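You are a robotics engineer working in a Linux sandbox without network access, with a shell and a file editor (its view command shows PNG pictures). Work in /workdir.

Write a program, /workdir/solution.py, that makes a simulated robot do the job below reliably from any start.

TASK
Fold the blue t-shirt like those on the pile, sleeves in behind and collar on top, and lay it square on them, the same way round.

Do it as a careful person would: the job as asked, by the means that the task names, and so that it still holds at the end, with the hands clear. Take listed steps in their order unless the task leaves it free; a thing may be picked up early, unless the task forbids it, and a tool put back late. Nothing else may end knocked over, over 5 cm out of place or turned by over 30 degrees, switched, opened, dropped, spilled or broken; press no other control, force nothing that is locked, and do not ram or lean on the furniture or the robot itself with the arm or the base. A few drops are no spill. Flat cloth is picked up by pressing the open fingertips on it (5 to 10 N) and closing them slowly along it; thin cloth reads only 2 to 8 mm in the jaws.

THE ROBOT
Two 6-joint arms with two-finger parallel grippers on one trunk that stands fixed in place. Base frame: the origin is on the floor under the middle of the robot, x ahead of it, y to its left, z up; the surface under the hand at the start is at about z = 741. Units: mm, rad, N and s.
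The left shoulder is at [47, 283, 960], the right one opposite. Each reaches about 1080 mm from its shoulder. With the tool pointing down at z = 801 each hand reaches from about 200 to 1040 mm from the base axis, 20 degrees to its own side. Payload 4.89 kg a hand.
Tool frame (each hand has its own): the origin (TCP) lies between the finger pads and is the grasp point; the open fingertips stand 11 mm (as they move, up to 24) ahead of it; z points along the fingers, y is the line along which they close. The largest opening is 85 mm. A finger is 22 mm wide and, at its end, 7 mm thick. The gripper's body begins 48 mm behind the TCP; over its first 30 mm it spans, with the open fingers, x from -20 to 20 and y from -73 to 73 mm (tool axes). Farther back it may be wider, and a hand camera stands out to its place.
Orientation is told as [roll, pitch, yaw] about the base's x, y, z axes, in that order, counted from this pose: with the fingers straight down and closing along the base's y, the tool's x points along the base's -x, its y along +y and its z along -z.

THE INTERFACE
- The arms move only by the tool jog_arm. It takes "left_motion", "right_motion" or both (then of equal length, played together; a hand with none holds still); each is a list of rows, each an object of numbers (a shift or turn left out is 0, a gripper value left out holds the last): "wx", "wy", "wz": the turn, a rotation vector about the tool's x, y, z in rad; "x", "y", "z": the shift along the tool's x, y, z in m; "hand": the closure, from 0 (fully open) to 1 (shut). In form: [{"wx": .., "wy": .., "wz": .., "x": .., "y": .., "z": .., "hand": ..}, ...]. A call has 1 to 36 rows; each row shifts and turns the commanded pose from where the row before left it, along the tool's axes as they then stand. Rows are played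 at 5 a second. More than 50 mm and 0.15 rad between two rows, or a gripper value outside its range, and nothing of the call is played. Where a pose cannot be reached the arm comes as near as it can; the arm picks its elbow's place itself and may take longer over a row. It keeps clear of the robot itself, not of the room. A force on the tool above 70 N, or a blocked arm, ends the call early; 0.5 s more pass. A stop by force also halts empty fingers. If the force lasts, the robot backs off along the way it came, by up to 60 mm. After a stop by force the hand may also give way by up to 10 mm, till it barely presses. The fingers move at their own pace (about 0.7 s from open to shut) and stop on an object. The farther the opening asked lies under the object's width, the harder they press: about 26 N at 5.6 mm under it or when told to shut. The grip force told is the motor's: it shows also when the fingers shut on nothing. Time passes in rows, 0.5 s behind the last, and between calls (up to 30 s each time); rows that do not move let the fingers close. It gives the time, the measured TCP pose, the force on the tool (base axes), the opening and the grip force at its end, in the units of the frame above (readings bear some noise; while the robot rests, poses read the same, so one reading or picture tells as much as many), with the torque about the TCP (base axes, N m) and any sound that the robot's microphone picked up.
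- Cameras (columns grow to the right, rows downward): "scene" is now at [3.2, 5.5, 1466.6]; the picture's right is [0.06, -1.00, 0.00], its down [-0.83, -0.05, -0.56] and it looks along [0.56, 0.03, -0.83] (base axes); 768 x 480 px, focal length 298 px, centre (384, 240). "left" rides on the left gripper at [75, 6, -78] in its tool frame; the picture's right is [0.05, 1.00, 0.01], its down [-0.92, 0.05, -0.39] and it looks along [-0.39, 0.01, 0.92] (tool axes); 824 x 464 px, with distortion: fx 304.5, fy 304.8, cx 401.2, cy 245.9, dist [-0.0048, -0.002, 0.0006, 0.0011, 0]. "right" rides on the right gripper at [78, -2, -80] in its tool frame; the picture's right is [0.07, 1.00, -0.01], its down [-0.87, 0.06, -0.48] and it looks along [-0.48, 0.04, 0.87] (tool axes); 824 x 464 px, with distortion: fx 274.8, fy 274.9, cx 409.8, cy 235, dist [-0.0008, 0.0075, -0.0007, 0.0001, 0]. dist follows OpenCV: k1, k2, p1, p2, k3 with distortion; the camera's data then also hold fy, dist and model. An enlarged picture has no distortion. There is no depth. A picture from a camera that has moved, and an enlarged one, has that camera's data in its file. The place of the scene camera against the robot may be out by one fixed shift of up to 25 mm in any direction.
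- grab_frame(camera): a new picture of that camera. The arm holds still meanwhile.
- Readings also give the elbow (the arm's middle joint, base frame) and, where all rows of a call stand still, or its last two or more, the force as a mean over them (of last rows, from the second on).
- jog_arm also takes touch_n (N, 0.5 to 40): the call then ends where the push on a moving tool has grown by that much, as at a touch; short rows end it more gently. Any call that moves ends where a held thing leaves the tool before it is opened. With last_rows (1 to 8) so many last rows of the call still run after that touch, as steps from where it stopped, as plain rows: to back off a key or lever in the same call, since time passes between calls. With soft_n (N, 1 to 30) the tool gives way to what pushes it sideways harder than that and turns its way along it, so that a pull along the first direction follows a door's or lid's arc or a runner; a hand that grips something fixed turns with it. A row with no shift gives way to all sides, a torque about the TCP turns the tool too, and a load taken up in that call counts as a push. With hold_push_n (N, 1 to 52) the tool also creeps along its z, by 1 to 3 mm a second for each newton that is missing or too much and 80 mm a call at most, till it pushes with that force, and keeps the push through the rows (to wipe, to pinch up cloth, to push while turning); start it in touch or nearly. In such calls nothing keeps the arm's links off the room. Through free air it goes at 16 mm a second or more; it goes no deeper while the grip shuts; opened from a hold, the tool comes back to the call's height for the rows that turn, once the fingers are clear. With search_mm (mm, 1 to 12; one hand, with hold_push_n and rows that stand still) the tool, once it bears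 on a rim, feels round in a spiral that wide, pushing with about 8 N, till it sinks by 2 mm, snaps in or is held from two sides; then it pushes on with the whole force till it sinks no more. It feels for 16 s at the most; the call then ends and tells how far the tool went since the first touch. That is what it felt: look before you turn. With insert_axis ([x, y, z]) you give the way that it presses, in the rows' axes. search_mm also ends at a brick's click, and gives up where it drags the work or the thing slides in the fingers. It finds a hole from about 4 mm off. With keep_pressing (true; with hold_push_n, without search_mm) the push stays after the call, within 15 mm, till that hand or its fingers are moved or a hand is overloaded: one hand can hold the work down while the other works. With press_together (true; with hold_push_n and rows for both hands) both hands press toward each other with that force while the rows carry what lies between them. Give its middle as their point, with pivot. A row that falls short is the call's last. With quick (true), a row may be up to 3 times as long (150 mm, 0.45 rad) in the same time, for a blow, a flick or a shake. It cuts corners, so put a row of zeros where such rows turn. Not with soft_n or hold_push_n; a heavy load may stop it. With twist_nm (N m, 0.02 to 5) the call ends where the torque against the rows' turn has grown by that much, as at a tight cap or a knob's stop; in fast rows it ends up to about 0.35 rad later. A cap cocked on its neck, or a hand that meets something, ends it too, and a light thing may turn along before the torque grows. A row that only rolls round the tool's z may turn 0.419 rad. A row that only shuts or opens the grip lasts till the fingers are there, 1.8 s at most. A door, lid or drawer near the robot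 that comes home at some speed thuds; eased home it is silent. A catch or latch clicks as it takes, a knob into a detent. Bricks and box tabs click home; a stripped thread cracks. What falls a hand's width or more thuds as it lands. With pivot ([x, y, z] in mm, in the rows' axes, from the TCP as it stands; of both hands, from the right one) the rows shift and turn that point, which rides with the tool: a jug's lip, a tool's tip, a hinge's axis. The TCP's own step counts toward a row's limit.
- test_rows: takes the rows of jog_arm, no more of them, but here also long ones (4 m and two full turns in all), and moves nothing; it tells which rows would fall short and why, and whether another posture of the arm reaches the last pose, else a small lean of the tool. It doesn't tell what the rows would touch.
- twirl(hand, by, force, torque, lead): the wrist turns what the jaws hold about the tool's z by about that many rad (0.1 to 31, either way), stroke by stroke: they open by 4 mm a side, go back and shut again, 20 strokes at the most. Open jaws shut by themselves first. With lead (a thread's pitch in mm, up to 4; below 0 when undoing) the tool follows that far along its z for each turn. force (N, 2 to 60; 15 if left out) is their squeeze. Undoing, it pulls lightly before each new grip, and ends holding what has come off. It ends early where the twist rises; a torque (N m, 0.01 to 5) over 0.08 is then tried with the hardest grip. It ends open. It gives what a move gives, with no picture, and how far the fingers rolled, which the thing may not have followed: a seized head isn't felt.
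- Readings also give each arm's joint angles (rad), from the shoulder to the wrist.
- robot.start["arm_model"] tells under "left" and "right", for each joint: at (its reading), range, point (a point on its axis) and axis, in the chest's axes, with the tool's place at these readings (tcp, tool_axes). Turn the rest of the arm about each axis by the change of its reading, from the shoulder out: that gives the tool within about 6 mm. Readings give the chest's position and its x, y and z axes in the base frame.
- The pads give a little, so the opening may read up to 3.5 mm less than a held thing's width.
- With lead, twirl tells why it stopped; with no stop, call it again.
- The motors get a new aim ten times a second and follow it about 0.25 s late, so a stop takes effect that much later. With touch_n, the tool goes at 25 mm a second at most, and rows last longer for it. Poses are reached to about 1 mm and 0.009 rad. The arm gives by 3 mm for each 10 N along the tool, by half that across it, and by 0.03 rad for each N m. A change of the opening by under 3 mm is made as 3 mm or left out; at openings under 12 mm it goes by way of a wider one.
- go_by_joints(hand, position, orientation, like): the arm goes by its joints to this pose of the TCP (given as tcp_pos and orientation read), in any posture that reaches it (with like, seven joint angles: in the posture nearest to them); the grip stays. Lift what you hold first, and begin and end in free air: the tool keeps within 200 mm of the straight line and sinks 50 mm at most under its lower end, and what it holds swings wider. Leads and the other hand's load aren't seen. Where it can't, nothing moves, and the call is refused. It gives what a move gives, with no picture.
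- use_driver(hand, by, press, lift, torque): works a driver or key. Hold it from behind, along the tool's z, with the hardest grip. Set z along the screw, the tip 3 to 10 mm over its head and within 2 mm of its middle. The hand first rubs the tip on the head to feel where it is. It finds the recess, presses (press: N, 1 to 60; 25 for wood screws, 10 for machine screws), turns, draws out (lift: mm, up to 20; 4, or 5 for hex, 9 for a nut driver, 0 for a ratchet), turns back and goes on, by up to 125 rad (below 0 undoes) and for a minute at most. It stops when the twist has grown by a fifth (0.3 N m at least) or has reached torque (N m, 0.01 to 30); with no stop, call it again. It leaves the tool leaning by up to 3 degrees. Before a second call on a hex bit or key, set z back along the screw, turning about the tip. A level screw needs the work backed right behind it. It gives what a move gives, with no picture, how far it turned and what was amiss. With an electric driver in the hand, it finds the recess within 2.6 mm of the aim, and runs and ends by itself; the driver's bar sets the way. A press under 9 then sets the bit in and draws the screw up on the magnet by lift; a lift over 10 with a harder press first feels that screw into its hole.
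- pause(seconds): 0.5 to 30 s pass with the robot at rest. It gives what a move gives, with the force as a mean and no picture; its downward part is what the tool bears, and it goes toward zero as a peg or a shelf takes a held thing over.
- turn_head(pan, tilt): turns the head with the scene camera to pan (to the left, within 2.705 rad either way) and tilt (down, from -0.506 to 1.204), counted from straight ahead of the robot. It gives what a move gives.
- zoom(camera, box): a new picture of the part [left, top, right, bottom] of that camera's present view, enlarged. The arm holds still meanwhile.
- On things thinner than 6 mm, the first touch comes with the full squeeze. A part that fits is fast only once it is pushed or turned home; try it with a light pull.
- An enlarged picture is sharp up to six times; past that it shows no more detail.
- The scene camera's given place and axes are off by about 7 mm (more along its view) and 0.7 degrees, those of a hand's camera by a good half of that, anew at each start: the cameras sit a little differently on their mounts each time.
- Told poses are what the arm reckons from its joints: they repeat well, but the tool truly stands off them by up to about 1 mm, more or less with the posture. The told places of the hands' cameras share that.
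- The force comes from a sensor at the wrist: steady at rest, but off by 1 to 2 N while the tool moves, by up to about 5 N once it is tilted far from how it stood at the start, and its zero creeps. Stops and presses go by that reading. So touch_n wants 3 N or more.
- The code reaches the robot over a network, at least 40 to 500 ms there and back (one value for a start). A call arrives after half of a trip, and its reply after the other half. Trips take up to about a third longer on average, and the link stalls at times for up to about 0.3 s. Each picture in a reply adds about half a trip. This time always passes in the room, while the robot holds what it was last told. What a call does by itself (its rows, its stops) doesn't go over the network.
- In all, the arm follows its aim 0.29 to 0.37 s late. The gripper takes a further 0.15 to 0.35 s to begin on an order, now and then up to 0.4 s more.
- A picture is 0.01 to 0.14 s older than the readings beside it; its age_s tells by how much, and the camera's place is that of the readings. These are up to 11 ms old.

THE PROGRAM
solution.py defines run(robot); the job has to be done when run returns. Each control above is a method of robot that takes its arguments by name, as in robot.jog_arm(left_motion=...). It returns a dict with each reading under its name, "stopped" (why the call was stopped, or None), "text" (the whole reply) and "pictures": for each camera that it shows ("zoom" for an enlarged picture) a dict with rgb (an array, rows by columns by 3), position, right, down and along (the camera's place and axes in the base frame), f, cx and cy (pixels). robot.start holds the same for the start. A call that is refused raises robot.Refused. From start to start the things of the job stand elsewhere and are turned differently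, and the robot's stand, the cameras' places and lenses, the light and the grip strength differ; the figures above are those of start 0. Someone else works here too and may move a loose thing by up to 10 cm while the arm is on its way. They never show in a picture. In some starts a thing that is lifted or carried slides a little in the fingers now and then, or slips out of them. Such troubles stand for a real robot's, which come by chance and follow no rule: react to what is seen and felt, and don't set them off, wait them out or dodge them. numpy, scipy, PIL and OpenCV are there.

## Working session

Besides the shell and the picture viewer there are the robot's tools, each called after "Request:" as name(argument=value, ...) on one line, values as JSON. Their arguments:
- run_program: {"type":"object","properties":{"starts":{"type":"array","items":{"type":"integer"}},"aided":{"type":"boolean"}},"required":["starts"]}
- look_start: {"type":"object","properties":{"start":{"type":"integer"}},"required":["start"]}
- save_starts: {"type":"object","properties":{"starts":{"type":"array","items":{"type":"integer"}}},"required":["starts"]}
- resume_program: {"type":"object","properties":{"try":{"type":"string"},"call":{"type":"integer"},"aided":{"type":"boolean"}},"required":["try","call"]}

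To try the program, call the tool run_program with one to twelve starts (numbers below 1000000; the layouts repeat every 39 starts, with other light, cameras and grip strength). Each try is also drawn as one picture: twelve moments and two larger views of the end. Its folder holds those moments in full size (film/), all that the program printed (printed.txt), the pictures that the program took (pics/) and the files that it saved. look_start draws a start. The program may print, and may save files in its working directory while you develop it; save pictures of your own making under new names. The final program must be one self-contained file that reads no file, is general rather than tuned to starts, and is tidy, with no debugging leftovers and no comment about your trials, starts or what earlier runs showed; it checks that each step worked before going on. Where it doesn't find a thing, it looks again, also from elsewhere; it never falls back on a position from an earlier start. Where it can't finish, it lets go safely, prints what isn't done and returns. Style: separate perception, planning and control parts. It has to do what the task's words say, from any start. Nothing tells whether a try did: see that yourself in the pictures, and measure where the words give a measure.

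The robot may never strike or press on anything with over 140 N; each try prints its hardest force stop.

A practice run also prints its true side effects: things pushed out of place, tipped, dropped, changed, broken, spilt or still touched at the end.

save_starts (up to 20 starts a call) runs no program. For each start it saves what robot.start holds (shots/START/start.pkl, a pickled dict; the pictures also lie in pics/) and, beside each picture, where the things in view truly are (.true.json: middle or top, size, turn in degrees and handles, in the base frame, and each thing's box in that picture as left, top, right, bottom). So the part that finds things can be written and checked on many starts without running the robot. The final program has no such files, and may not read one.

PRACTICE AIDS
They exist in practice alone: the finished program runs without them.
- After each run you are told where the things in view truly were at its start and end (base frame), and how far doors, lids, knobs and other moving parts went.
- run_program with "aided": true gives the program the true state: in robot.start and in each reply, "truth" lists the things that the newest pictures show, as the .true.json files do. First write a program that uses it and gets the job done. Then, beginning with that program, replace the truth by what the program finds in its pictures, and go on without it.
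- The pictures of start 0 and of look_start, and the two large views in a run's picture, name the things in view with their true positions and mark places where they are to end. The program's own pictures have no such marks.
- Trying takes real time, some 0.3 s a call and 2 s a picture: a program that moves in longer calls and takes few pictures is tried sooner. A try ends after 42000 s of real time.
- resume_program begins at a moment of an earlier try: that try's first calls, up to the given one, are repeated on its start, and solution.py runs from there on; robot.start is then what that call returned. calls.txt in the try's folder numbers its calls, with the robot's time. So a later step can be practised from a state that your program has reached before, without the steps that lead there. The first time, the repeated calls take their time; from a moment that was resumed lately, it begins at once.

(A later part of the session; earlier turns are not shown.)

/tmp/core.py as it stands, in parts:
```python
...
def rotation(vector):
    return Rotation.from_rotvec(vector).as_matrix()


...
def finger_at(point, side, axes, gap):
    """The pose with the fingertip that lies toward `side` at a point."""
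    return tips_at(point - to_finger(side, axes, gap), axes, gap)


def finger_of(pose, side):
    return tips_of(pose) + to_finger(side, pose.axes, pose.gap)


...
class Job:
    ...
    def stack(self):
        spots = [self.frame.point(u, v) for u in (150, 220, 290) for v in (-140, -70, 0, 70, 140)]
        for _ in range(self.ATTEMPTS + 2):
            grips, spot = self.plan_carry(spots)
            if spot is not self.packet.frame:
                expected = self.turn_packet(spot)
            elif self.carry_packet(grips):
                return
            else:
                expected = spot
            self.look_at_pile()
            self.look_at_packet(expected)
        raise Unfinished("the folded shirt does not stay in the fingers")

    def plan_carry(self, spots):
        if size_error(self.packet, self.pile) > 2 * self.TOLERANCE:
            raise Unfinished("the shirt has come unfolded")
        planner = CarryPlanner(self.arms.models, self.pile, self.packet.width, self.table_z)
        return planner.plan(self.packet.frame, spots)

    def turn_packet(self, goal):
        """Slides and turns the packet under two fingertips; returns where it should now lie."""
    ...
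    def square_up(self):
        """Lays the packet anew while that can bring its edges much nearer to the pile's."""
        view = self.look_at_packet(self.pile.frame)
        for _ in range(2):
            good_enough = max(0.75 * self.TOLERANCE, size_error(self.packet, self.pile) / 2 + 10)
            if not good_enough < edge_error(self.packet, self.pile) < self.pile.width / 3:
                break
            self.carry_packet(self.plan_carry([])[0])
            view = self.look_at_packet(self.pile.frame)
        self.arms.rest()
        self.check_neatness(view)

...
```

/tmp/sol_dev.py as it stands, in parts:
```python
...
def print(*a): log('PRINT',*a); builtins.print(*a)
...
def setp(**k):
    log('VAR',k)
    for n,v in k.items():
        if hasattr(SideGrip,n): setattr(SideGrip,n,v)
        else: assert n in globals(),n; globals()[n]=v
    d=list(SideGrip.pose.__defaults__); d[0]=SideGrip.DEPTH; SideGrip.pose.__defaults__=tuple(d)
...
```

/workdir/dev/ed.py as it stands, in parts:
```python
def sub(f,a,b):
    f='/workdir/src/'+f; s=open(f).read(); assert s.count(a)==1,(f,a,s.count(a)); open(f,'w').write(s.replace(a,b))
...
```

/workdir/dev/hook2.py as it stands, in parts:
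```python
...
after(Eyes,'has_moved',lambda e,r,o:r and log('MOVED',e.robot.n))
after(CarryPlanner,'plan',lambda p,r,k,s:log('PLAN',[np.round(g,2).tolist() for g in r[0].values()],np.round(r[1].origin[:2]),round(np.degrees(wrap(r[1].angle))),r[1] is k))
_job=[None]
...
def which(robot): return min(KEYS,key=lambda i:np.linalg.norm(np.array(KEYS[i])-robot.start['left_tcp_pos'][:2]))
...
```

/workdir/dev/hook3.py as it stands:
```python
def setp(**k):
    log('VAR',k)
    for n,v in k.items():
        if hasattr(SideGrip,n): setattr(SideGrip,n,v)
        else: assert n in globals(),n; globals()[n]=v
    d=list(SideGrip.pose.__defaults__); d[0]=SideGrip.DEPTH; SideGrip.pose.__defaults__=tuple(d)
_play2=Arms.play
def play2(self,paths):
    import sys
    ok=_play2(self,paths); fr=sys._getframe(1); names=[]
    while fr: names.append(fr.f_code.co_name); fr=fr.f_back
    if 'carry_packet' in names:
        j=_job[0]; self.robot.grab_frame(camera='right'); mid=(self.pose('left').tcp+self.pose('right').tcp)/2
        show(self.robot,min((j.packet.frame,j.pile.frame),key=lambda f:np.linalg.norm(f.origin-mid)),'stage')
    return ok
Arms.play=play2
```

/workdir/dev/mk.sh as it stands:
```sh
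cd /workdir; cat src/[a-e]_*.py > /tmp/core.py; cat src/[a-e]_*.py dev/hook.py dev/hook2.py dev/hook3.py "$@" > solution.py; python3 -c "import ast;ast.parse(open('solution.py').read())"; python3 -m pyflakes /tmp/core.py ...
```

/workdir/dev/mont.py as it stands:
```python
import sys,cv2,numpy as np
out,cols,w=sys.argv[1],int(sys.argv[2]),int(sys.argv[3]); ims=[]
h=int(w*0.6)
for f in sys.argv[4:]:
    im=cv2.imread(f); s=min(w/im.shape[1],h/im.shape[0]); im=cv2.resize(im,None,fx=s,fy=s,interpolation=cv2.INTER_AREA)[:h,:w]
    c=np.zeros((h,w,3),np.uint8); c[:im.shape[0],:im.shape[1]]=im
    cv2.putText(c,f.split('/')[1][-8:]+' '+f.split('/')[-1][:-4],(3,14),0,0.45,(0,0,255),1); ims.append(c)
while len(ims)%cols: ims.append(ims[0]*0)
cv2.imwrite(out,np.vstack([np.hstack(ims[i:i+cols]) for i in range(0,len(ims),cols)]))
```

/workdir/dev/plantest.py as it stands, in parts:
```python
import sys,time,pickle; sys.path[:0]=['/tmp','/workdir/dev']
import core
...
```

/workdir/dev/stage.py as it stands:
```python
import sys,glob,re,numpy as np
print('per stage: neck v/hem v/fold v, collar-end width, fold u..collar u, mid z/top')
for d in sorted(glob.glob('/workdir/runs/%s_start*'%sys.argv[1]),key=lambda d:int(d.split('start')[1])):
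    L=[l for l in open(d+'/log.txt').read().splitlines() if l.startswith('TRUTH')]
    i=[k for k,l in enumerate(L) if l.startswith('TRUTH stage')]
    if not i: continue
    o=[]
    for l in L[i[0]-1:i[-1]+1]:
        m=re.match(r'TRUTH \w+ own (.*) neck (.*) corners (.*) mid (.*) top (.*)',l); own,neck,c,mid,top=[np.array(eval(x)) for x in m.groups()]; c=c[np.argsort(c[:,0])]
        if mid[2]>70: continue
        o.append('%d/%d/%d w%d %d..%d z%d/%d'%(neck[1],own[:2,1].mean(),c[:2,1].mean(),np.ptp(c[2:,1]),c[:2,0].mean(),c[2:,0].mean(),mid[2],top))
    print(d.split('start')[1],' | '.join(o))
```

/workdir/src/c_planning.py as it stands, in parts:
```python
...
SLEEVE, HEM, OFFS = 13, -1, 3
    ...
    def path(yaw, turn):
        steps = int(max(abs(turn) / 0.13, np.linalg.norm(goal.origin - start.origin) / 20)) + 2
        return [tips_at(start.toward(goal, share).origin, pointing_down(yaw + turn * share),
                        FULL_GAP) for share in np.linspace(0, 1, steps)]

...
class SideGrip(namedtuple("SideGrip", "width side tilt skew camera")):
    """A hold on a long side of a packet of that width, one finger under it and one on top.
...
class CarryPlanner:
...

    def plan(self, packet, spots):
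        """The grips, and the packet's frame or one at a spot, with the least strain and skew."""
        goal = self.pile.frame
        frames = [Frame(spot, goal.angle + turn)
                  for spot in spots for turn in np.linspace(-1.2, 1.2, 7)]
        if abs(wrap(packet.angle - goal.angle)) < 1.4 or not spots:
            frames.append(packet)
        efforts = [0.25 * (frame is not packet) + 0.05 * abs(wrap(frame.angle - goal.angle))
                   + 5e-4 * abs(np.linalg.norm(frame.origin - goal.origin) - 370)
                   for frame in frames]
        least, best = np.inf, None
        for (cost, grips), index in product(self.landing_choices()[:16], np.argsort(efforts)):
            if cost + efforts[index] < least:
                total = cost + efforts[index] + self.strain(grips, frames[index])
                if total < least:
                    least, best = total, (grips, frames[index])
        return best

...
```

```bash
cd /workdir; python3 dev/stage.py 026 | cut -c1-250; python3 dev/mont.py /tmp/x.png 3 500 runs/026_start17/top_1.png runs/026_start17/top_final.png runs/026_start17/side_final.png
```

```text
per stage: neck v/hem v/fold v, collar-end width, fold u..collar u, mid z/top
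0 1/-3/-3 w171 -96..100 z12/37 | 1/-3/-3 w171 -96..100 z12/37 | -1/-4/-4 w170 -91..96 z12/38 | 1/-3/-4 w177 -89..90 z12/42 | 2/-3/-3 w171 -91..92 z13/42 | 2/-3/-3 w171 -91..92 z13/42 | 3/-3/-3 w169 -91..93 z12/33 | -257/-265/-279 w169 -343..-159 z55/
1 1/-8/1 w167 -109..99 z11/32 | 1/-8/1 w167 -109..99 z11/32 | -5/-13/0 w171 -102..95 z11/36 | -3/-8/-4 w174 -101..93 z13/43 | -2/-7/-3 w172 -103..96 z13/40 | -2/-7/-3 w172 -103..96 z13/40 | -2/-7/-3 w173 -103..97 z13/34 | -313/-320/-328 w172 35..235 
2 0/0/3 w168 -95..99 z11/34 | 0/0/3 w168 -95..99 z11/34 | 1/0/4 w166 -92..93 z11/36 | 1/-2/2 w165 -88..95 z16/42 | 2/-2/3 w164 -91..95 z18/44 | 2/-2/3 w164 -91..95 z18/44 | 2/-2/3 w163 -91..95 z17/38 | -293/-297/-294 w163 126..313 z53/74
3 -4/-1/0 w168 -100..102 z13/33 | -4/-1/0 w168 -100..102 z13/33 | 3/4/6 w160 -94..101 z12/41 | 4/5/8 w163 -93..100 z13/46 | 1/2/7 w163 -95..102 z11/38 | 1/2/7 w163 -95..102 z11/38 | 0/2/7 w162 -95..103 z10/33 | -358/-356/-356 w161 -191..7 z53/76
4 -8/-2/-1 w174 -99..101 z13/45 | -8/-2/-1 w174 -99..101 z13/45 | -4/0/-2 w177 -91..98 z12/41 | -2/1/-4 w175 -88..101 z15/44 | -3/1/-4 w175 -92..101 z16/44 | -3/1/-4 w175 -92..101 z16/44 | -4/0/-4 w174 -92..102 z15/39 | -149/-143/-143 w174 -437..-242
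5 -1/-4/-5 w164 -99..97 z11/31 | -1/-4/-5 w164 -99..97 z11/31 | 1/0/-4 w167 -94..95 z11/34 | 3/8/-5 w168 -88..95 z13/39 | 6/9/-5 w168 -89..95 z14/39 | 6/9/-5 w168 -89..95 z14/39 | 6/9/-5 w166 -89..96 z14/36 | -364/-363/-388 w166 -137..46 z55/77
6 -8/-6/-5 w170 -103..102 z10/34 | -8/-6/-5 w170 -103..102 z10/34 | -2/-1/-4 w176 -98..92 z10/35 | -4/-1/-5 w172 -96..94 z15/43 | 1/0/-1 w167 -96..96 z16/40 | 1/0/-1 w167 -96..96 z16/40 | 1/0/-1 w166 -96..97 z15/38 | 1/0/6 w166 -458..-265 z51/74
7 5/3/4 w165 -98..104 z12/39 | 5/3/4 w165 -98..104 z12/39 | 9/6/5 w169 -93..99 z12/43 | 11/8/7 w169 -88..97 z12/48 | 7/5/7 w169 -90..101 z11/44 | 7/5/7 w169 -90..101 z11/44 | 7/5/7 w168 -90..103 z10/38 | -325/-328/-346 w167 -204..-12 z55/83
12 8/3/2 w162 -105..110 z11/35 | 8/3/2 w162 -105..110 z11/35 | 12/5/5 w169 -99..103 z12/44 | 12/6/10 w168 -97..98 z15/55 | 7/4/9 w165 -101..102 z15/48 | 7/4/9 w165 -101..102 z15/48 | 7/4/9 w166 -101..104 z14/43 | -273/-277/-280 w166 162..367 z51/80
13 0/-1/0 w162 -105..95 z12/38 | 0/-1/0 w162 -105..95 z12/38 | 6/4/1 w158 -100..92 z12/39 | 7/6/2 w158 -98..91 z15/46 | 3/5/0 w155 -100..91 z16/45 | 3/5/0 w155 -100..91 z16/45 | 3/5/0 w155 -100..92 z15/42 | -99/-95/-82 w154 -457..-266 z54/81
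17 1/-9/-4 w167 -100..104 z12/37 | 1/-9/-4 w167 -100..104 z12/37 | 1/-8/-6 w162 -91..99 z12/41 | 3/-7/-8 w161 -89..93 z17/47 | 3/-8/-9 w160 -90..95 z18/44 | 3/-8/-9 w160 -90..95 z18/44 | 3/-8/-9 w159 -91..96 z18/40 | -240/-243/-192 w158 99..280 z53/7
18 -8/-9/-1 w165 -106..105 z12/36 | -8/-9/-1 w165 -106..105 z12/36 | -4/-6/-1 w164 -101..103 z11/38 | -2/-4/2 w163 -96..103 z14/44 | -5/-6/2 w165 -99..102 z15/41 | -5/-6/2 w165 -99..102 z15/41 | -5/-6/2 w163 -99..103 z14/38 | -285/-284/-261 w163 -371
```

View /tmp/x.png

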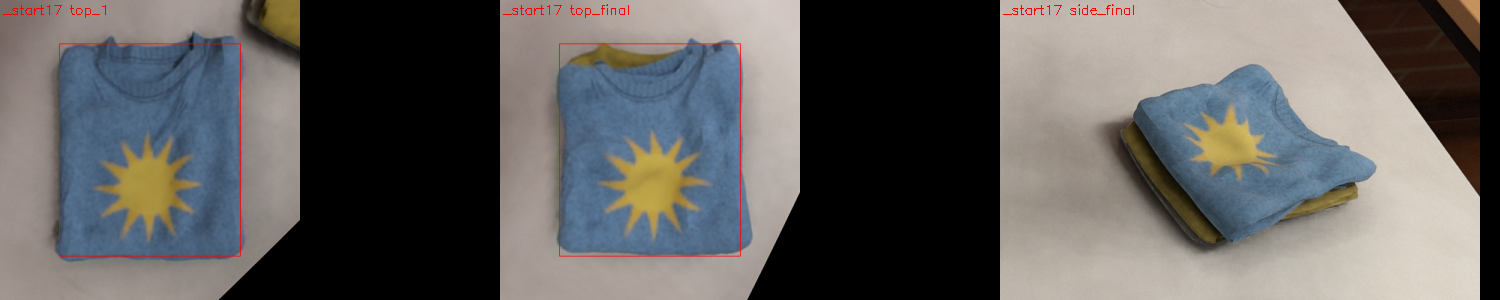

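```bash
cd /workdir; for r in $(ls runs | cut -c1-3 | sort -u); do d=$(ls -d runs/${r}_* | head -1); echo "$r $(grep -c -i 'pitch' $d/solution.py) $(grep -m2 -h 'steps = \[(' $d/solution.py | cut -c1-140)"; done; grep -n -i pitch dev/*.py | head -20; python3 dev/res.py 015 | cut -c1-200
```

```text
002  
003 0 
004 0 
005 0 
006 0 
007 0 
008 0 
009 0 
010 0 
011 0 
012 0 
013 0 
014 0 
015 0 
016 0     steps = [(-93, 135), (-88, 115), (-75, 99), (-59, 85), (-44, 70), (-30, 55), (-17, 39),
017 0     steps = [(-93, 135), (-88, 115), (-75, 99), (-59, 85), (-44, 70), (-30, 55), (-17, 39),
018 0 
019 0     steps = [(-93, 135), (-88, 115), (-75, 99), (-59, 85), (-44, 70), (-30, 55), (-17, 39),
020 0     steps = [(-93, 135), (-88, 115), (-75, 99), (-59, 85), (-44, 70), (-30, 55), (-17, 39),
021 0     steps = [(-91, 135), (-86, 115), (-73, 99), (-57, 85), (-42, 70), (-27, 55), (-14, 39),
022 0     steps = [(-91, 135), (-86, 115), (-73, 99), (-57, 85), (-42, 70), (-27, 55), (-14, 39),
023 0     steps = [(-91, 135), (-86, 115), (-73, 99), (-57, 85), (-42, 70), (-27, 55), (-14, 39),
024 0     steps = [(-91, 135), (-86, 115), (-73, 99), (-57, 85), (-42, 70), (-27, 55), (-14, 39),
025 0     steps = [(-91, 135), (-86, 115), (-73, 99), (-57, 85), (-42, 70), (-27, 55), (-14, 39),
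026 0     steps = [(-91, 135), (-86, 115), (-73, 99), (-57, 85), (-42, 70), (-27, 55), (-14, 39),
0 {'AHEAD': 20} 2.7/3.2 3.2/3.6 7.7/5.3 [[1,0.8,0,1],[-1,0.8,0,-1]] | L216 W170 [9,1] a-1.1 o7 | L209 W172 [-3,5] a0.4 o8 n3 top 34,33,44 EDGE 9
1 {'SPREAD': 5} 2.0/2.4 2.0/3.6 3.2/4.4 [[1,0.8,0.4,-1],[-1,0.8,0,-1]] | L216 W174 [5,2] a-0.6 o6 | L206 W178 [4,-3] a1.3 o5 n3 top 37,35,41 EDGE 8
2 {'SPREAD': 5} 2.7/1.6 2.3/2.0 4.3/3.1 [[1,0.8,0.4,-1],[-1,0.8,-0.1,-1]] | L220 W180 [16,-1] a0.7 o9 | L206 W188 [-1,3] a0.2 o9 n5 top 37,37,36,36,42 EDGE 7 MOVED 60 MOVED 76
3 {'AHEAD': 20, 'SPREAD': 5} 1.4/2.2 1.4/1.4 3.2/3.2 [[1,0.8,0,-1],[-1,0.8,0,-1]] | L223 W181 [14,-4] a-1.7 o8 | L217 W180 [-1,6] a-0.3 o8 n4 top 36,36,36,37 EDGE 9 MOVED 72 SHORT left 10.5 0.02 
5 {} 1.7/2.0 2.0/2.5 2.8/4.5 [[1,0.8,0,-1],[-1,0.8,0,-1]] | L212 W170 [5,1] a-0.2 o7 | L197 W170 [3,-8] a0.1 o9 n4 top 34,34,34,38 EDGE 12 MOVED 72
6 {'AHEAD': 20} 2.3/2.9 2.3/2.3 7.6/7.9 [[1,0.8,-0.5,-1],[-1,0.5,0,1]] | L208 W180 [13,-7] a3.3 o11 | L195 W188 [-2,-7] a0.8 o11 n6 top 32,31,31,35,35,44 EDGE 13 MOVED 72 MOVED 80 MOVED 88
7 {'SPREAD': 5} 2.4/3.2 1.9/1.9 4.9/2.4 [[1,0.8,0,-1],[-1,0.8,0,-1]] | L216 W176 [23,3] a-1.1 o11 | L209 W174 [-1,6] a-1.5 o12 n4 top 38,39,39,37 EDGE 9 MOVED 74
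10 {'SPREAD': 5} 2.0/2.4 2.4/2.4 4.0/3.6 [[1,0.8,0,1],[-1,0.8,0,1]] | L221 W170 [13,-4] a0.8 o11 | L211 W174 [3,3] a1.6 o10 n4 top 36,34,34,43 EDGE 7 MOVED 72 SHORT left 11.5 0.02 
12 {} 1.5/2.1 2.1/2.1 3.3/2.1 [[-1,0.8,0.5,1],[1,0.5,0.1,-1]] | L223 W181 [9,-1] a0.6 o9 | L223 W181 [-0,0] a-0.0 o9 n2 top 34,34 SHORT right 51.3 0.01  SHORT left 12.2 0.0  SHORT right 43.0 0.0  SHOR
14 {'AHEAD': 20} 2.2/2.2 1.9/1.9 4.4/4.1 [[-1,0.65,0.2,1],[1,0.35,0,-1]] | L219 W181 [9,2] a0.8 o10 | L220 W185 [-1,20] a-0.1 o11 n3 top 35,35,46 EDGE 23
16 {} 1.9/2.3 1.9/1.9 4.9/4.9 [[1,0.65,-0.7,1],[-1,0.65,-0.1,1]] | L216 W181 [10,-7] a1.7 o10 | L212 W168 [-6,-7] a3.6 o11 n3 top 39,38,50 EDGE 21
17 {} 2.0/2.0 2.9/2.3 3.6/4.9 [[-1,0.5,0.7,-1],[1,0.65,0,1]] | L213 W171 [4,0] a0.7 o10 | L227 W168 [-14,-6] a1.5 o11 n4 top 36,36,48,52 EDGE 24 MOVED 77grep: runs/002_start1/solution.py: No such file or directory
grep: runs/002_start1/solution.py: No such file or directory
```

```bash
cd /workdir; cp -r src src_026; cat dev/ed.py; python3 - <<'E'
import sys; sys.path.insert(0,'/workdir/dev')
from ed import *
sub(C,'''    def plan(self, packet, spots):
        """The grips, and the packet's frame or one at a spot, with the least strain and skew."""
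''','''    def plan(self, packet, spots, moving_cost):
        """The grips, and the packet's frame or one at a spot, with the least strain and skew."""
''')
sub(C,'''efforts = [0.25 * (frame is not packet) + 0.05''','''efforts = [moving_cost * (frame is not packet) + 0.05''')
sub(J,'''        for _ in range(self.ATTEMPTS + 2):
            grips, spot = self.plan_carry(spots)
            if spot is not self.packet.frame:
                expected = self.turn_packet(spot)
''','''        moving_cost = 0.25
        for _ in range(self.ATTEMPTS + 2):
            grips, spot = self.plan_carry(spots, moving_cost)
            if spot is not self.packet.frame:
                expected = self.turn_packet(spot)
                moving_cost += 0.25
''')
sub(J,'def plan_carry(self, spots):','def plan_carry(self, spots=(), moving_cost=0.0):')
sub(J,'planner.plan(self.packet.frame, spots)','planner.plan(self.packet.frame, spots, moving_cost)')
sub(J,'self.plan_carry([])[0]','self.plan_carry()[0]')
E
sed -i "s/lambda p,r,k,s:log('PLAN'/lambda p,r,k,*s:log('PLAN'/" dev/hook2.py
cat > dev/v3.py <<'E'
PITCH=0.35
_lp=SideGrip.landing_path
def landing_path(self,goal):
    out=[]
    for pose,share in zip(_lp(self,goal),(0.3,0.65,1,1,1,1,0.8,0.4,0)):
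        side=self.side*goal.v
        out.append(finger_at(finger_of(pose,side),side,rotation(-goal.v*PITCH*share)@pose.axes,0))
    return out
SideGrip.landing_path=landing_path
def variant(robot):
    setp(HEM=-1 if which(robot)%2 else -5)
E
bash dev/mk.sh dev/v3.py; python3 -c "
from scipy.spatial.transform import Rotation as R
print(R.from_rotvec([0,-.35,0]).apply([1,0,0]))"; grep -h '^PLAN' runs/026_start12/log.txt
```

```text
def sub(f,a,b):
    f='/workdir/src/'+f; s=open(f).read(); assert s.count(a)==1,(f,a,s.count(a)); open(f,'w').write(s.replace(a,b))
def between(f,a,b,new):
    f='/workdir/src/'+f; s=open(f).read(); i=s.index(a); j=s.index(b,i) if b else len(s); open(f,'w').write(s[:i]+new+s[j:])
A,B,C,D,J='a_geometry.py','b_perception.py','c_planning.py','d_control.py','e_job.py'
[0.93937271 0.         0.34289781]
PLAN [[180.51, 1.0, 0.65, 0.6, -1.0], [180.51, -1.0, 0.8, -0.2, -1.0]] [700. -77.] -66 False
PLAN [[178.58, -1.0, 0.8, 0.5, 1.0], [178.58, 1.0, 0.65, 0.2, -1.0]] [663. -18.] -135 False
PLAN [[180.53, 1.0, 0.65, 0.6, -1.0], [180.53, -1.0, 0.8, -0.2, -1.0]] [700. -77.] -66 False
PLAN [[179.3, 1.0, 0.65, 0.6, -1.0], [179.3, -1.0, 0.8, -0.2, -1.0]] [698. -77.] -69 True
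```

Request:
run_program(starts=[0,1,2,3,4,5,6,7,12,13,17,18], aided=true)

```text
start 0: the program ran to its end; ended at 162 s after 99 calls; force stops 0; side effects: none; picture: runs/027_start0/film.png
truly, at the start (base frame, mm): blue t-shirt middle [554.0, -31.0, 743.0], its own corners (two of the hem, then the upper outer ends) [[394.0, -268.0, 743.0], [279.0, 45.0, 743.0], [574.0, 245.0, 744.0], [749.0, -229.0, 744.0]], the middle of its top edge [744.0, 39.0, 742.0], 100% lying open; folded t-shirt middle [416.0, -385.0, 771.0]; folded t-shirt middle [420.0, -377.0, 751.0]
truly, at the end (base frame, mm): blue t-shirt middle [412.0, -391.0, 794.0], its own corners (two of the hem, then the upper outer ends) [[492.0, -350.0, 791.0], [503.0, -386.0, 791.0], [425.0, -331.0, 795.0], [458.0, -442.0, 797.0]], the middle of its top edge [515.0, -372.0, 783.0], 26% lying open; folded t-shirt middle [416.0, -385.0, 770.0]; folded t-shirt middle [420.0, -377.0, 751.0]
The blue t-shirt lies folded on the pile.

start 1: the program ran to its end; ended at 154 s after 98 calls; force stops 0; side effects: none; picture: runs/027_start1/film.png
truly, at the start (base frame, mm): blue t-shirt middle [513.0, -63.0, 752.0], its own corners (two of the hem, then the upper outer ends) [[298.0, -252.0, 751.0], [266.0, 80.0, 752.0], [603.0, 199.0, 752.0], [651.0, -303.0, 752.0]], the middle of its top edge [715.0, -44.0, 751.0], 100% lying open; folded t-shirt middle [501.0, -539.0, 779.0]; folded t-shirt middle [509.0, -537.0, 759.0]
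truly, at the end (base frame, mm): blue t-shirt middle [492.0, -538.0, 803.0], its own corners (two of the hem, then the upper outer ends) [[575.0, -570.0, 799.0], [548.0, -608.0, 799.0], [543.0, -507.0, 812.0], [489.0, -609.0, 806.0]], the middle of its top edge [589.0, -589.0, 791.0], 26% lying open; folded t-shirt middle [501.0, -539.0, 778.0]; folded t-shirt middle [509.0, -537.0, 759.0]
The blue t-shirt lies folded on the pile.

start 2: the program ran to its end; ended at 185 s after 133 calls; force stops 0; side effects: none; picture: runs/027_start2/film.png
truly, at the start (base frame, mm): blue t-shirt middle [643.0, 46.0, 752.0], its own corners (two of the hem, then the upper outer ends) [[398.0, -100.0, 751.0], [427.0, 231.0, 751.0], [780.0, 287.0, 752.0], [735.0, -215.0, 751.0]], the middle of its top edge [845.0, 28.0, 751.0], 100% lying open; folded t-shirt middle [556.0, -375.0, 779.0]; folded t-shirt middle [565.0, -376.0, 759.0]
truly, at the end (base frame, mm): blue t-shirt middle [543.0, -372.0, 801.0], its own corners (two of the hem, then the upper outer ends) [[583.0, -382.0, 782.0], [529.0, -451.0, 781.0], [590.0, -386.0, 812.0], [520.0, -397.0, 791.0]], the middle of its top edge [588.0, -455.0, 791.0], 25% lying open; folded t-shirt middle [556.0, -376.0, 776.0]; folded t-shirt middle [565.0, -377.0, 758.0]
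The blue t-shirt lies folded on the pile.

start 3: the program ran to its end; ended at 138 s after 99 calls; force stops 0; side effects: none; picture: runs/027_start3/film.png
truly, at the start (base frame, mm): blue t-shirt middle [597.0, -29.0, 742.0], its own corners (two of the hem, then the upper outer ends) [[412.0, -241.0, 746.0], [336.0, 82.0, 742.0], [652.0, 240.0, 743.0], [762.0, -250.0, 743.0]], the middle of its top edge [795.0, 15.0, 741.0], 100% lying open; folded t-shirt middle [543.0, -314.0, 769.0]; folded t-shirt middle [548.0, -308.0, 749.0]
truly, at the end (base frame, mm): blue t-shirt middle [532.0, -297.0, 793.0], its own corners (two of the hem, then the upper outer ends) [[625.0, -270.0, 790.0], [629.0, -328.0, 793.0], [558.0, -231.0, 803.0], [565.0, -358.0, 791.0]], the middle of its top edge [639.0, -294.0, 783.0], 25% lying open; folded t-shirt middle [540.0, -312.0, 768.0]; folded t-shirt middle [548.0, -308.0, 749.0]
The blue t-shirt lies folded on the pile.

start 4: the program ran to its end; ended at 143 s after 100 calls; force stops 0; side effects: none; picture: runs/027_start4/film.png
truly, at the start (base frame, mm): blue t-shirt middle [541.0, 160.0, 738.0], its own corners (two of the hem, then the upper outer ends) [[371.0, -69.0, 738.0], [271.0, 249.0, 738.0], [576.0, 434.0, 738.0], [720.0, -47.0, 737.0]], the middle of its top edge [735.0, 219.0, 737.0], 100% lying open; folded t-shirt middle [452.0, -364.0, 766.0]; folded t-shirt middle [450.0, -356.0, 746.0]
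truly, at the end (base frame, mm): blue t-shirt middle [447.0, -371.0, 788.0], its own corners (two of the hem, then the upper outer ends) [[470.0, -283.0, 785.0], [511.0, -310.0, 786.0], [417.0, -314.0, 795.0], [513.0, -368.0, 790.0]], the middle of its top edge [502.0, -277.0, 778.0], 27% lying open; folded t-shirt middle [452.0, -364.0, 765.0]; folded t-shirt middle [450.0, -356.0, 745.0]
The blue t-shirt lies folded on the pile.

start 5: the program ran to its end; ended at 146 s after 99 calls; force stops 0; side effects: none; picture: runs/027_start5/film.png
truly, at the start (base frame, mm): blue t-shirt middle [605.0, 47.0, 743.0], its own corners (two of the hem, then the upper outer ends) [[385.0, -136.0, 743.0], [362.0, 196.0, 743.0], [701.0, 307.0, 744.0], [737.0, -197.0, 744.0]], the middle of its top edge [807.0, 61.0, 742.0], 100% lying open; folded t-shirt middle [514.0, -296.0, 771.0]; folded t-shirt middle [521.0, -291.0, 751.0]
truly, at the end (base frame, mm): blue t-shirt middle [508.0, -285.0, 793.0], its own corners (two of the hem, then the upper outer ends) [[603.0, -281.0, 791.0], [590.0, -331.0, 791.0], [542.0, -235.0, 802.0], [522.0, -337.0, 788.0]], the middle of its top edge [612.0, -301.0, 784.0], 25% lying open; folded t-shirt middle [514.0, -296.0, 770.0]; folded t-shirt middle [521.0, -291.0, 750.0]
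The blue t-shirt lies folded on the pile.

start 6: the program ran to its end; ended at 164 s after 101 calls; force stops 0; side effects: none; picture: runs/027_start6/film.png
truly, at the start (base frame, mm): blue t-shirt middle [655.0, 67.0, 739.0], its own corners (two of the hem, then the upper outer ends) [[408.0, -77.0, 739.0], [440.0, 255.0, 739.0], [793.0, 307.0, 740.0], [745.0, -195.0, 740.0]], the middle of its top edge [857.0, 48.0, 739.0], 100% lying open; folded t-shirt middle [496.0, -348.0, 767.0]; folded t-shirt middle [491.0, -341.0, 747.0]
truly, at the end (base frame, mm): blue t-shirt middle [489.0, -356.0, 789.0], its own corners (two of the hem, then the upper outer ends) [[493.0, -273.0, 788.0], [526.0, -285.0, 786.0], [441.0, -315.0, 796.0], [539.0, -347.0, 791.0]], the middle of its top edge [500.0, -254.0, 779.0], 25% lying open; folded t-shirt middle [496.0, -347.0, 766.0]; folded t-shirt middle [491.0, -341.0, 747.0]
The blue t-shirt lies folded on the pile.

start 7: the program ran to its end; ended at 207 s after 115 calls; force stops 0; side effects: none; picture: runs/027_start7/film.png
truly, at the start (base frame, mm): blue t-shirt middle [608.0, 49.0, 740.0], its own corners (two of the hem, then the upper outer ends) [[392.0, -138.0, 739.0], [362.0, 194.0, 740.0], [699.0, 311.0, 740.0], [745.0, -192.0, 740.0]], the middle of its top edge [810.0, 68.0, 739.0], 100% lying open; folded t-shirt middle [521.0, -420.0, 767.0]; folded t-shirt middle [527.0, -414.0, 748.0]
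truly, at the end (base frame, mm): blue t-shirt middle [514.0, -425.0, 792.0], its own corners (two of the hem, then the upper outer ends) [[612.0, -400.0, 792.0], [614.0, -444.0, 792.0], [537.0, -361.0, 804.0], [538.0, -476.0, 796.0]], the middle of its top edge [615.0, -432.0, 793.0], 25% lying open; folded t-shirt middle [521.0, -420.0, 767.0]; folded t-shirt middle [527.0, -414.0, 747.0]
The blue t-shirt lies folded on the pile.

start 12: the program ran to its end; ended at 369 s after 195 calls; force stops 0; side effects: none; picture: runs/027_start12/film.png
truly, at the start (base frame, mm): blue t-shirt middle [644.0, 50.0, 733.0], its own corners (two of the hem, then the upper outer ends) [[541.0, -216.0, 733.0], [359.0, 62.0, 733.0], [602.0, 324.0, 734.0], [878.0, -99.0, 734.0]], the middle of its top edge [813.0, 161.0, 733.0], 100% lying open; folded t-shirt middle [530.0, -430.0, 761.0]; folded t-shirt middle [538.0, -433.0, 741.0]
truly, at the end (base frame, mm): blue t-shirt middle [537.0, -409.0, 784.0], its own corners (two of the hem, then the upper outer ends) [[600.0, -465.0, 778.0], [498.0, -514.0, 786.0], [601.0, -408.0, 786.0], [518.0, -474.0, 769.0]], the middle of its top edge [607.0, -492.0, 773.0], 28% lying open; folded t-shirt middle [531.0, -429.0, 759.0]; folded t-shirt middle [538.0, -433.0, 740.0]
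Stopped: the shirt is laid down, but its size is off by 26 mm and an edge is off by 42 mm and it sticks out by 19 mm and its collar does not show at the right end. Not done: squaring it up.

start 13: the program ran to its end; ended at 168 s after 106 calls; force stops 0; side effects: none; picture: runs/027_start13/film.png
truly, at the start (base frame, mm): blue t-shirt middle [573.0, -57.0, 737.0], its own corners (two of the hem, then the upper outer ends) [[382.0, -269.0, 736.0], [312.0, 56.0, 737.0], [632.0, 214.0, 737.0], [739.0, -279.0, 737.0]], the middle of its top edge [771.0, -14.0, 736.0], 100% lying open; folded t-shirt middle [400.0, -441.0, 764.0]; folded t-shirt middle [402.0, -433.0, 745.0]
truly, at the end (base frame, mm): blue t-shirt middle [397.0, -451.0, 788.0], its own corners (two of the hem, then the upper outer ends) [[462.0, -390.0, 784.0], [476.0, -435.0, 784.0], [397.0, -386.0, 798.0], [452.0, -487.0, 790.0]], the middle of its top edge [493.0, -403.0, 776.0], 25% lying open; folded t-shirt middle [400.0, -441.0, 763.0]; folded t-shirt middle [403.0, -433.0, 744.0]
The blue t-shirt lies folded on the pile.

start 17: the program ran to its end; ended at 157 s after 98 calls; force stops 0; side effects: none; picture: runs/027_start17/film.png
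truly, at the start (base frame, mm): blue t-shirt middle [633.0, -53.0, 750.0], its own corners (two of the hem, then the upper outer ends) [[439.0, -263.0, 749.0], [372.0, 63.0, 749.0], [694.0, 217.0, 750.0], [796.0, -277.0, 750.0]], the middle of its top edge [831.0, -12.0, 749.0], 100% lying open; folded t-shirt middle [533.0, -489.0, 777.0]; folded t-shirt middle [541.0, -493.0, 757.0]
truly, at the end (base frame, mm): blue t-shirt middle [529.0, -480.0, 799.0], its own corners (two of the hem, then the upper outer ends) [[577.0, -558.0, 796.0], [531.0, -571.0, 800.0], [588.0, -482.0, 810.0], [503.0, -523.0, 791.0]], the middle of its top edge [565.0, -578.0, 789.0], 25% lying open; folded t-shirt middle [533.0, -490.0, 776.0]; folded t-shirt middle [541.0, -493.0, 757.0]
The blue t-shirt lies folded on the pile.

start 18: the program ran to its end; ended at 153 s after 100 calls; force stops 0; side effects: none; picture: runs/027_start18/film.png
truly, at the start (base frame, mm): blue t-shirt middle [576.0, 121.0, 737.0], its own corners (two of the hem, then the upper outer ends) [[352.0, -55.0, 737.0], [337.0, 277.0, 737.0], [679.0, 378.0, 738.0], [702.0, -126.0, 738.0]], the middle of its top edge [778.0, 130.0, 737.0], 100% lying open; folded t-shirt middle [521.0, -335.0, 765.0]; folded t-shirt middle [522.0, -327.0, 745.0]
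truly, at the end (base frame, mm): blue t-shirt middle [518.0, -346.0, 788.0], its own corners (two of the hem, then the upper outer ends) [[578.0, -280.0, 786.0], [594.0, -305.0, 787.0], [502.0, -274.0, 796.0], [583.0, -371.0, 793.0]], the middle of its top edge [613.0, -290.0, 777.0], 25% lying open; folded t-shirt middle [521.0, -335.0, 764.0]; folded t-shirt middle [522.0, -327.0, 744.0]
The blue t-shirt lies folded on the pile.
```

```bash
cd /workdir; python3 dev/res.py 027 | cut -c1-330; python3 dev/stage.py 027 | awk -F'|' '{print $1 "|" $(NF-1)}'; for s in 2 7 12; do echo == $s; grep -n -E '^(PLAN|PACKET|MOVED|SHORT|EDGE)' runs/027_start$s/log.txt | cut -c1-130; done
```

```text
0 {'HEM': -5} 3.2/2.7 4.1/3.2 6.5/4.8 C58.5/58.5 [[1,0.8,0,1],[-1,0.8,0,1]] | L215 W180 [-7,0] a-0.6 o10 | L205 W183 [3,-8] a-0.9 o8 n3 top 36,35,33 EDGE 13
1 {'HEM': -1} 2.0/2.0 2.4/2.0 6.4/4.4 C58.4/58.4 [[1,0.8,0.3,-1],[-1,0.8,0,-1]] | L222 W180 [-5,1] a0.9 o9 | L211 W184 [2,-4] a0.6 o8 n3 top 33,32,34 EDGE 8
2 {'HEM': -5} 3.9/2.3 2.7/2.0 8.2/4.7 C58.1/58.1 C6.6/2.7 C6.2/2.7 C58.1/58.5 C6.2/6.2 [[1,0.8,0.4,-1],[-1,0.8,-0.1,-1]] | L216 W186 [-0,-1] a-2.7 o8 | L192 W192 [-1,-6] a-1.3 o13 n4 top 35,34,47,39 EDGE 31 EDGE 14
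3 {'HEM': -1} 1.4/2.2 2.2/1.4 3.6/3.2 C58.3/58.0 [[1,0.8,0,-1],[-1,0.8,0,-1]] | L217 W178 [-5,-5] a0.9 o9 | L210 W177 [-0,16] a-0.6 o7 n3 top 39,38,34 EDGE 18 SHORT left 8.4 0.02 
4 {'HEM': -5} 1.6/2.8 1.6/2.8 3.7/2.8 C58.3/58.3 C7.8/7.1 [[1,0.8,-0.4,-1],[-1,0.8,0,1]] | L221 W186 [-4,-6] a0.1 o5 | L216 W193 [1,-1] a-1.2 o10 n3 top 41,40,36 EDGE 10
5 {'HEM': -1} 2.0/2.5 1.7/1.7 2.8/4.5 C58.5/58.0 [[1,0.8,0,-1],[-1,0.8,0,-1]] | L210 W176 [-6,-2] a2.4 o7 | L203 W176 [1,6] a1.0 o7 n3 top 36,30,34 EDGE 10 SHORT left 10.5 0.01 
6 {'HEM': -5} 2.9/3.2 2.3/2.3 4.3/7.9 C58.3/58.0 C7.2/7.6 C7.6/7.6 [[1,0.8,-0.5,1],[-1,0.8,0.2,1]] | L215 W175 [1,-3] a0.4 o11 | L207 W175 [-2,3] a1.0 o13 n3 top 35,35,37 EDGE 6
7 {'HEM': -1} 2.7/2.7 1.1/1.9 2.4/2.7 6.5/5.7 C58.3/58.3 [[1,0.8,0,-1],[-1,0.8,0,-1]] | L209 W176 [-1,-4] a1.3 o5 | L197 W178 [1,-7] a-1.0 o9 n3 top 32,31,32 EDGE 11
12 {'HEM': -5} 1.5/2.1 0.0/2.1 1.5/2.4 3.9/2.7 C57.9/57.9 C57.3/62.4 C63.3/70.5 C58.5/58.5 C62.7/69.9 C58.5/57.9 C63.3/70.8 [[1,0.65,0.6,-1],[-1,0.8,-0.2,-1]] | L225 W183 [3,-3] a-0.7 o11 | L209 W205 [-7,8] a12.5 o19 n5 top 35,36,46,46,46 EDGE 27 EDGE 24 EDGE 42 SHORT left 34.5 0.18  SHORT right 136.9 0.17  J140 send<play<play<p
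13 {'HEM': -1} 2.1/2.1 2.1/4.0 6.5/3.6 C58.0/58.3 C5.1/8.4 C5.1/8.4 [[1,0.8,-0.4,1],[-1,0.8,0,1]] | L216 W178 [-4,-0] a2.3 o10 | L207 W180 [2,-11] a0.6 o8 n3 top 42,41,37 EDGE 13 J87 send<play<play<play2 t=142.2 rt=1229 | l [314, -404, 925 SHORT left 149.3 0.16  SHORT right 147.6 0.16 
17 {'HEM': -1} 2.3/2.9 2.3/2.3 3.6/3.6 C58.3/58.3 [[-1,0.65,0.7,1],[1,0.8,0.4,1]] | L214 W177 [-3,-4] a-3.2 o7 | L207 W173 [-2,-2] a-0.7 o8 n3 top 31,30,38 EDGE 7
18 {'HEM': -5} 2.4/2.4 2.4/3.2 6.8/6.5 C58.3/58.3 [[1,0.8,0,1],[-1,0.8,0,1]] | L219 W175 [-8,-2] a0.7 o4 | L215 W178 [1,-10] a-0.1 o7 n3 top 36,37,34 EDGE 11
per stage: neck v/hem v/fold v, collar-end width, fold u..collar u, mid z/top|per stage: neck v/hem v/fold v, collar-end width, fold u..collar u, mid z/top
0 -2/0/-3 w164 -96..100 z12/35 | -13/-5/-9 w175 -92..100 z11/33 
1 7/-8/2 w166 -108..101 z11/32 | 4/-11/-3 w169 -101..98 z13/34 
2 -1/5/1 w166 -96..99 z11/34 | -17/-22/-9 w146 -87..97 z14/39 
3 -6/-1/1 w167 -100..102 z13/38 | 13/8/12 w168 -98..100 z10/34 
4 0/-3/-1 w172 -104..101 z12/40 | -2/-2/2 w175 -100..100 z13/36 
5 5/-4/-4 w164 -101..97 z11/30 | 14/6/5 w164 -94..94 z12/34 
6 -1/-6/2 w160 -99..103 z11/35 | 12/-2/3 w162 -97..98 z15/37 
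7 4/6/6 w163 -98..105 z11/31 | -9/1/1 w172 -91..96 z10/32 
12 1/1/5 w167 -108..105 z11/36 | 45/-7/-4 w215 -101..65 z16/46 
13 -5/-2/-1 w161 -102..98 z12/41 | -8/-6/-11 w169 -97..97 z15/37 
17 2/-8/-4 w159 -102..100 z12/30 | -5/-10/-6 w161 -98..96 z16/38 
18 -9/1/2 w169 -100..100 z12/37 | -17/-4/-6 w167 -98..102 z13/34 
== 2
21:SHORT left 6.1 0.01 time: 41.4 left_tcp_pos: [737.7, 14.8, 784.8] left_orientation: [-0.037, 0.0, -0.093] left_contact_force: [
40:PACKET box(495 69 z750 a168.9 L216 W186) off [-0.0, -1.0] turn -2.7 overhang 8
43:PLAN [[185.59, 1.0, 0.8, 0.4, -1.0], [185.59, -1.0, 0.8, -0.1, -1.0]] [686. -26.] -57 False
51:PACKET box(679 -22 z750 a-60.3 L216 W185) off [-8.0, -4.0] turn -3.6 overhang 9
54:PLAN [[185.1, 1.0, 0.8, 0.4, -1.0], [185.1, -1.0, 0.8, -0.1, -1.0]] [679. -22.] -60 True
77:PACKET box(546 -357 z787 a-54.2 L189 W185) off [-14.0, 2.0] turn 2.4 overhang 12
80:EDGE 31
81:PLAN [[185.49, 1.0, 0.8, 0.4, -1.0], [185.49, -1.0, 0.8, -0.1, -1.0]] [ 546. -357.] -54 True
95:SHORT left 5.8 0.01 time: 166.2 left_tcp_pos: [632.8, -344.8, 817.7] left_orientation: [-0.836, -0.274, -0.689] left_contact_fo
106:PACKET box(547 -373 z787 a-58.0 L192 W192) off [-1.0, -6.0] turn -1.3 overhang 13
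109:EDGE 14
== 7
49:PACKET box(462 35 z738 a-173.6 L209 W176) off [-1.0, -4.0] turn 1.3 overhang 5
52:PLAN [[176.14, 1.0, 0.8, 0.0, 1.0], [176.14, -1.0, 0.8, 0.0, -1.0]] [675. -86.] 0 False
60:PACKET box(664 -99 z738 a-7.8 L211 W176) off [-10.0, -12.0] turn -8.1 overhang 5
63:PLAN [[176.04, 1.0, 0.8, 0.0, -1.0], [176.04, -1.0, 0.8, 0.0, -1.0]] [664. -99.] -8 True
69:SHORT left 5.7 0.01 time: 179.8 left_tcp_pos: [448.8, -356.6, 934.1] left_orientation: [-0.793, -0.002, 0.0] left_contact_force
82:PACKET box(515 -431 z782 a-0.7 L197 W178) off [1.0, -7.0] turn -1.0 overhang 9
85:EDGE 11
== 12
49:PACKET box(512 -36 z732 a-148.3 L225 W183) off [3.0, -3.0] turn -0.7 overhang 11
52:PLAN [[182.79, 1.0, 0.65, 0.6, -1.0], [182.79, -1.0, 0.8, -0.2, -1.0]] [702. -79.] -66 False
60:PACKET box(696 -81 z732 a-68.7 L226 W182) off [-1.0, -5.0] turn -2.3 overhang 11
63:PLAN [[182.06, 1.0, 0.65, 0.6, -1.0], [182.06, -1.0, 0.8, -0.2, -1.0]] [696. -81.] -69 True
69:SHORT left 7.2 0.01 time: 199.9 left_tcp_pos: [558.7, -334.9, 922.0] left_orientation: [-0.735, -0.464, -0.771] left_contact_fo
79:SHORT left 34.5 0.18 time: 213.4 left_tcp_pos: [589.7, -399.8, 832.1] left_orientation: [-0.846, -0.621, -0.719] left_contact_f
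80:SHORT right 136.9 0.17 time: 213.4 left_tcp_pos: [589.7, -399.8, 832.1] left_orientation: [-0.846, -0.621, -0.719] left_contact
93:PACKET box(539 -420 z768 a-60.3 L224 W190) off [-2.0, 11.0] turn 5.9 overhang 9
96:EDGE 27
97:PLAN [[189.9, 1.0, 0.65, 0.6, -1.0], [189.9, -1.0, 0.8, -0.2, -1.0]] [ 539. -420.] -60 True
112:SHORT left 30.0 0.2 time: 275.0 left_tcp_pos: [599.9, -394.5, 826.1] left_orientation: [-0.827, -0.649, -0.71] left_contact_fo
113:SHORT right 150.8 0.15 time: 275.0 left_tcp_pos: [599.9, -394.5, 826.1] left_orientation: [-0.827, -0.649, -0.71] left_contact
120:SHORT left 24.9 0.18 time: 282.4 left_tcp_pos: [597.5, -400.0, 823.0] left_orientation: [-0.833, -0.633, -0.715] left_contact_
121:SHORT right 148.4 0.15 time: 282.4 left_tcp_pos: [597.5, -400.0, 823.0] left_orientation: [-0.833, -0.633, -0.715] left_contac
133:PACKET box(532 -410 z768 a-63.6 L212 W200) off [-14.0, 10.0] turn 2.5 overhang 13
136:EDGE 24
137:PLAN [[199.84, 1.0, 0.65, 0.6, -1.0], [199.84, -1.0, 0.8, -0.2, -1.0]] [ 532. -410.] -64 True
152:SHORT left 29.3 0.2 time: 339.1 left_tcp_pos: [604.5, -392.8, 825.5] left_orientation: [-0.82, -0.651, -0.71] left_contact_for
153:SHORT right 148.2 0.14 time: 339.1 left_tcp_pos: [604.5, -392.8, 825.5] left_orientation: [-0.82, -0.651, -0.71] left_contact_
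165:PACKET box(534 -417 z768 a-53.6 L209 W205) off [-7.0, 8.0] turn 12.5 overhang 19
168:EDGE 42
```

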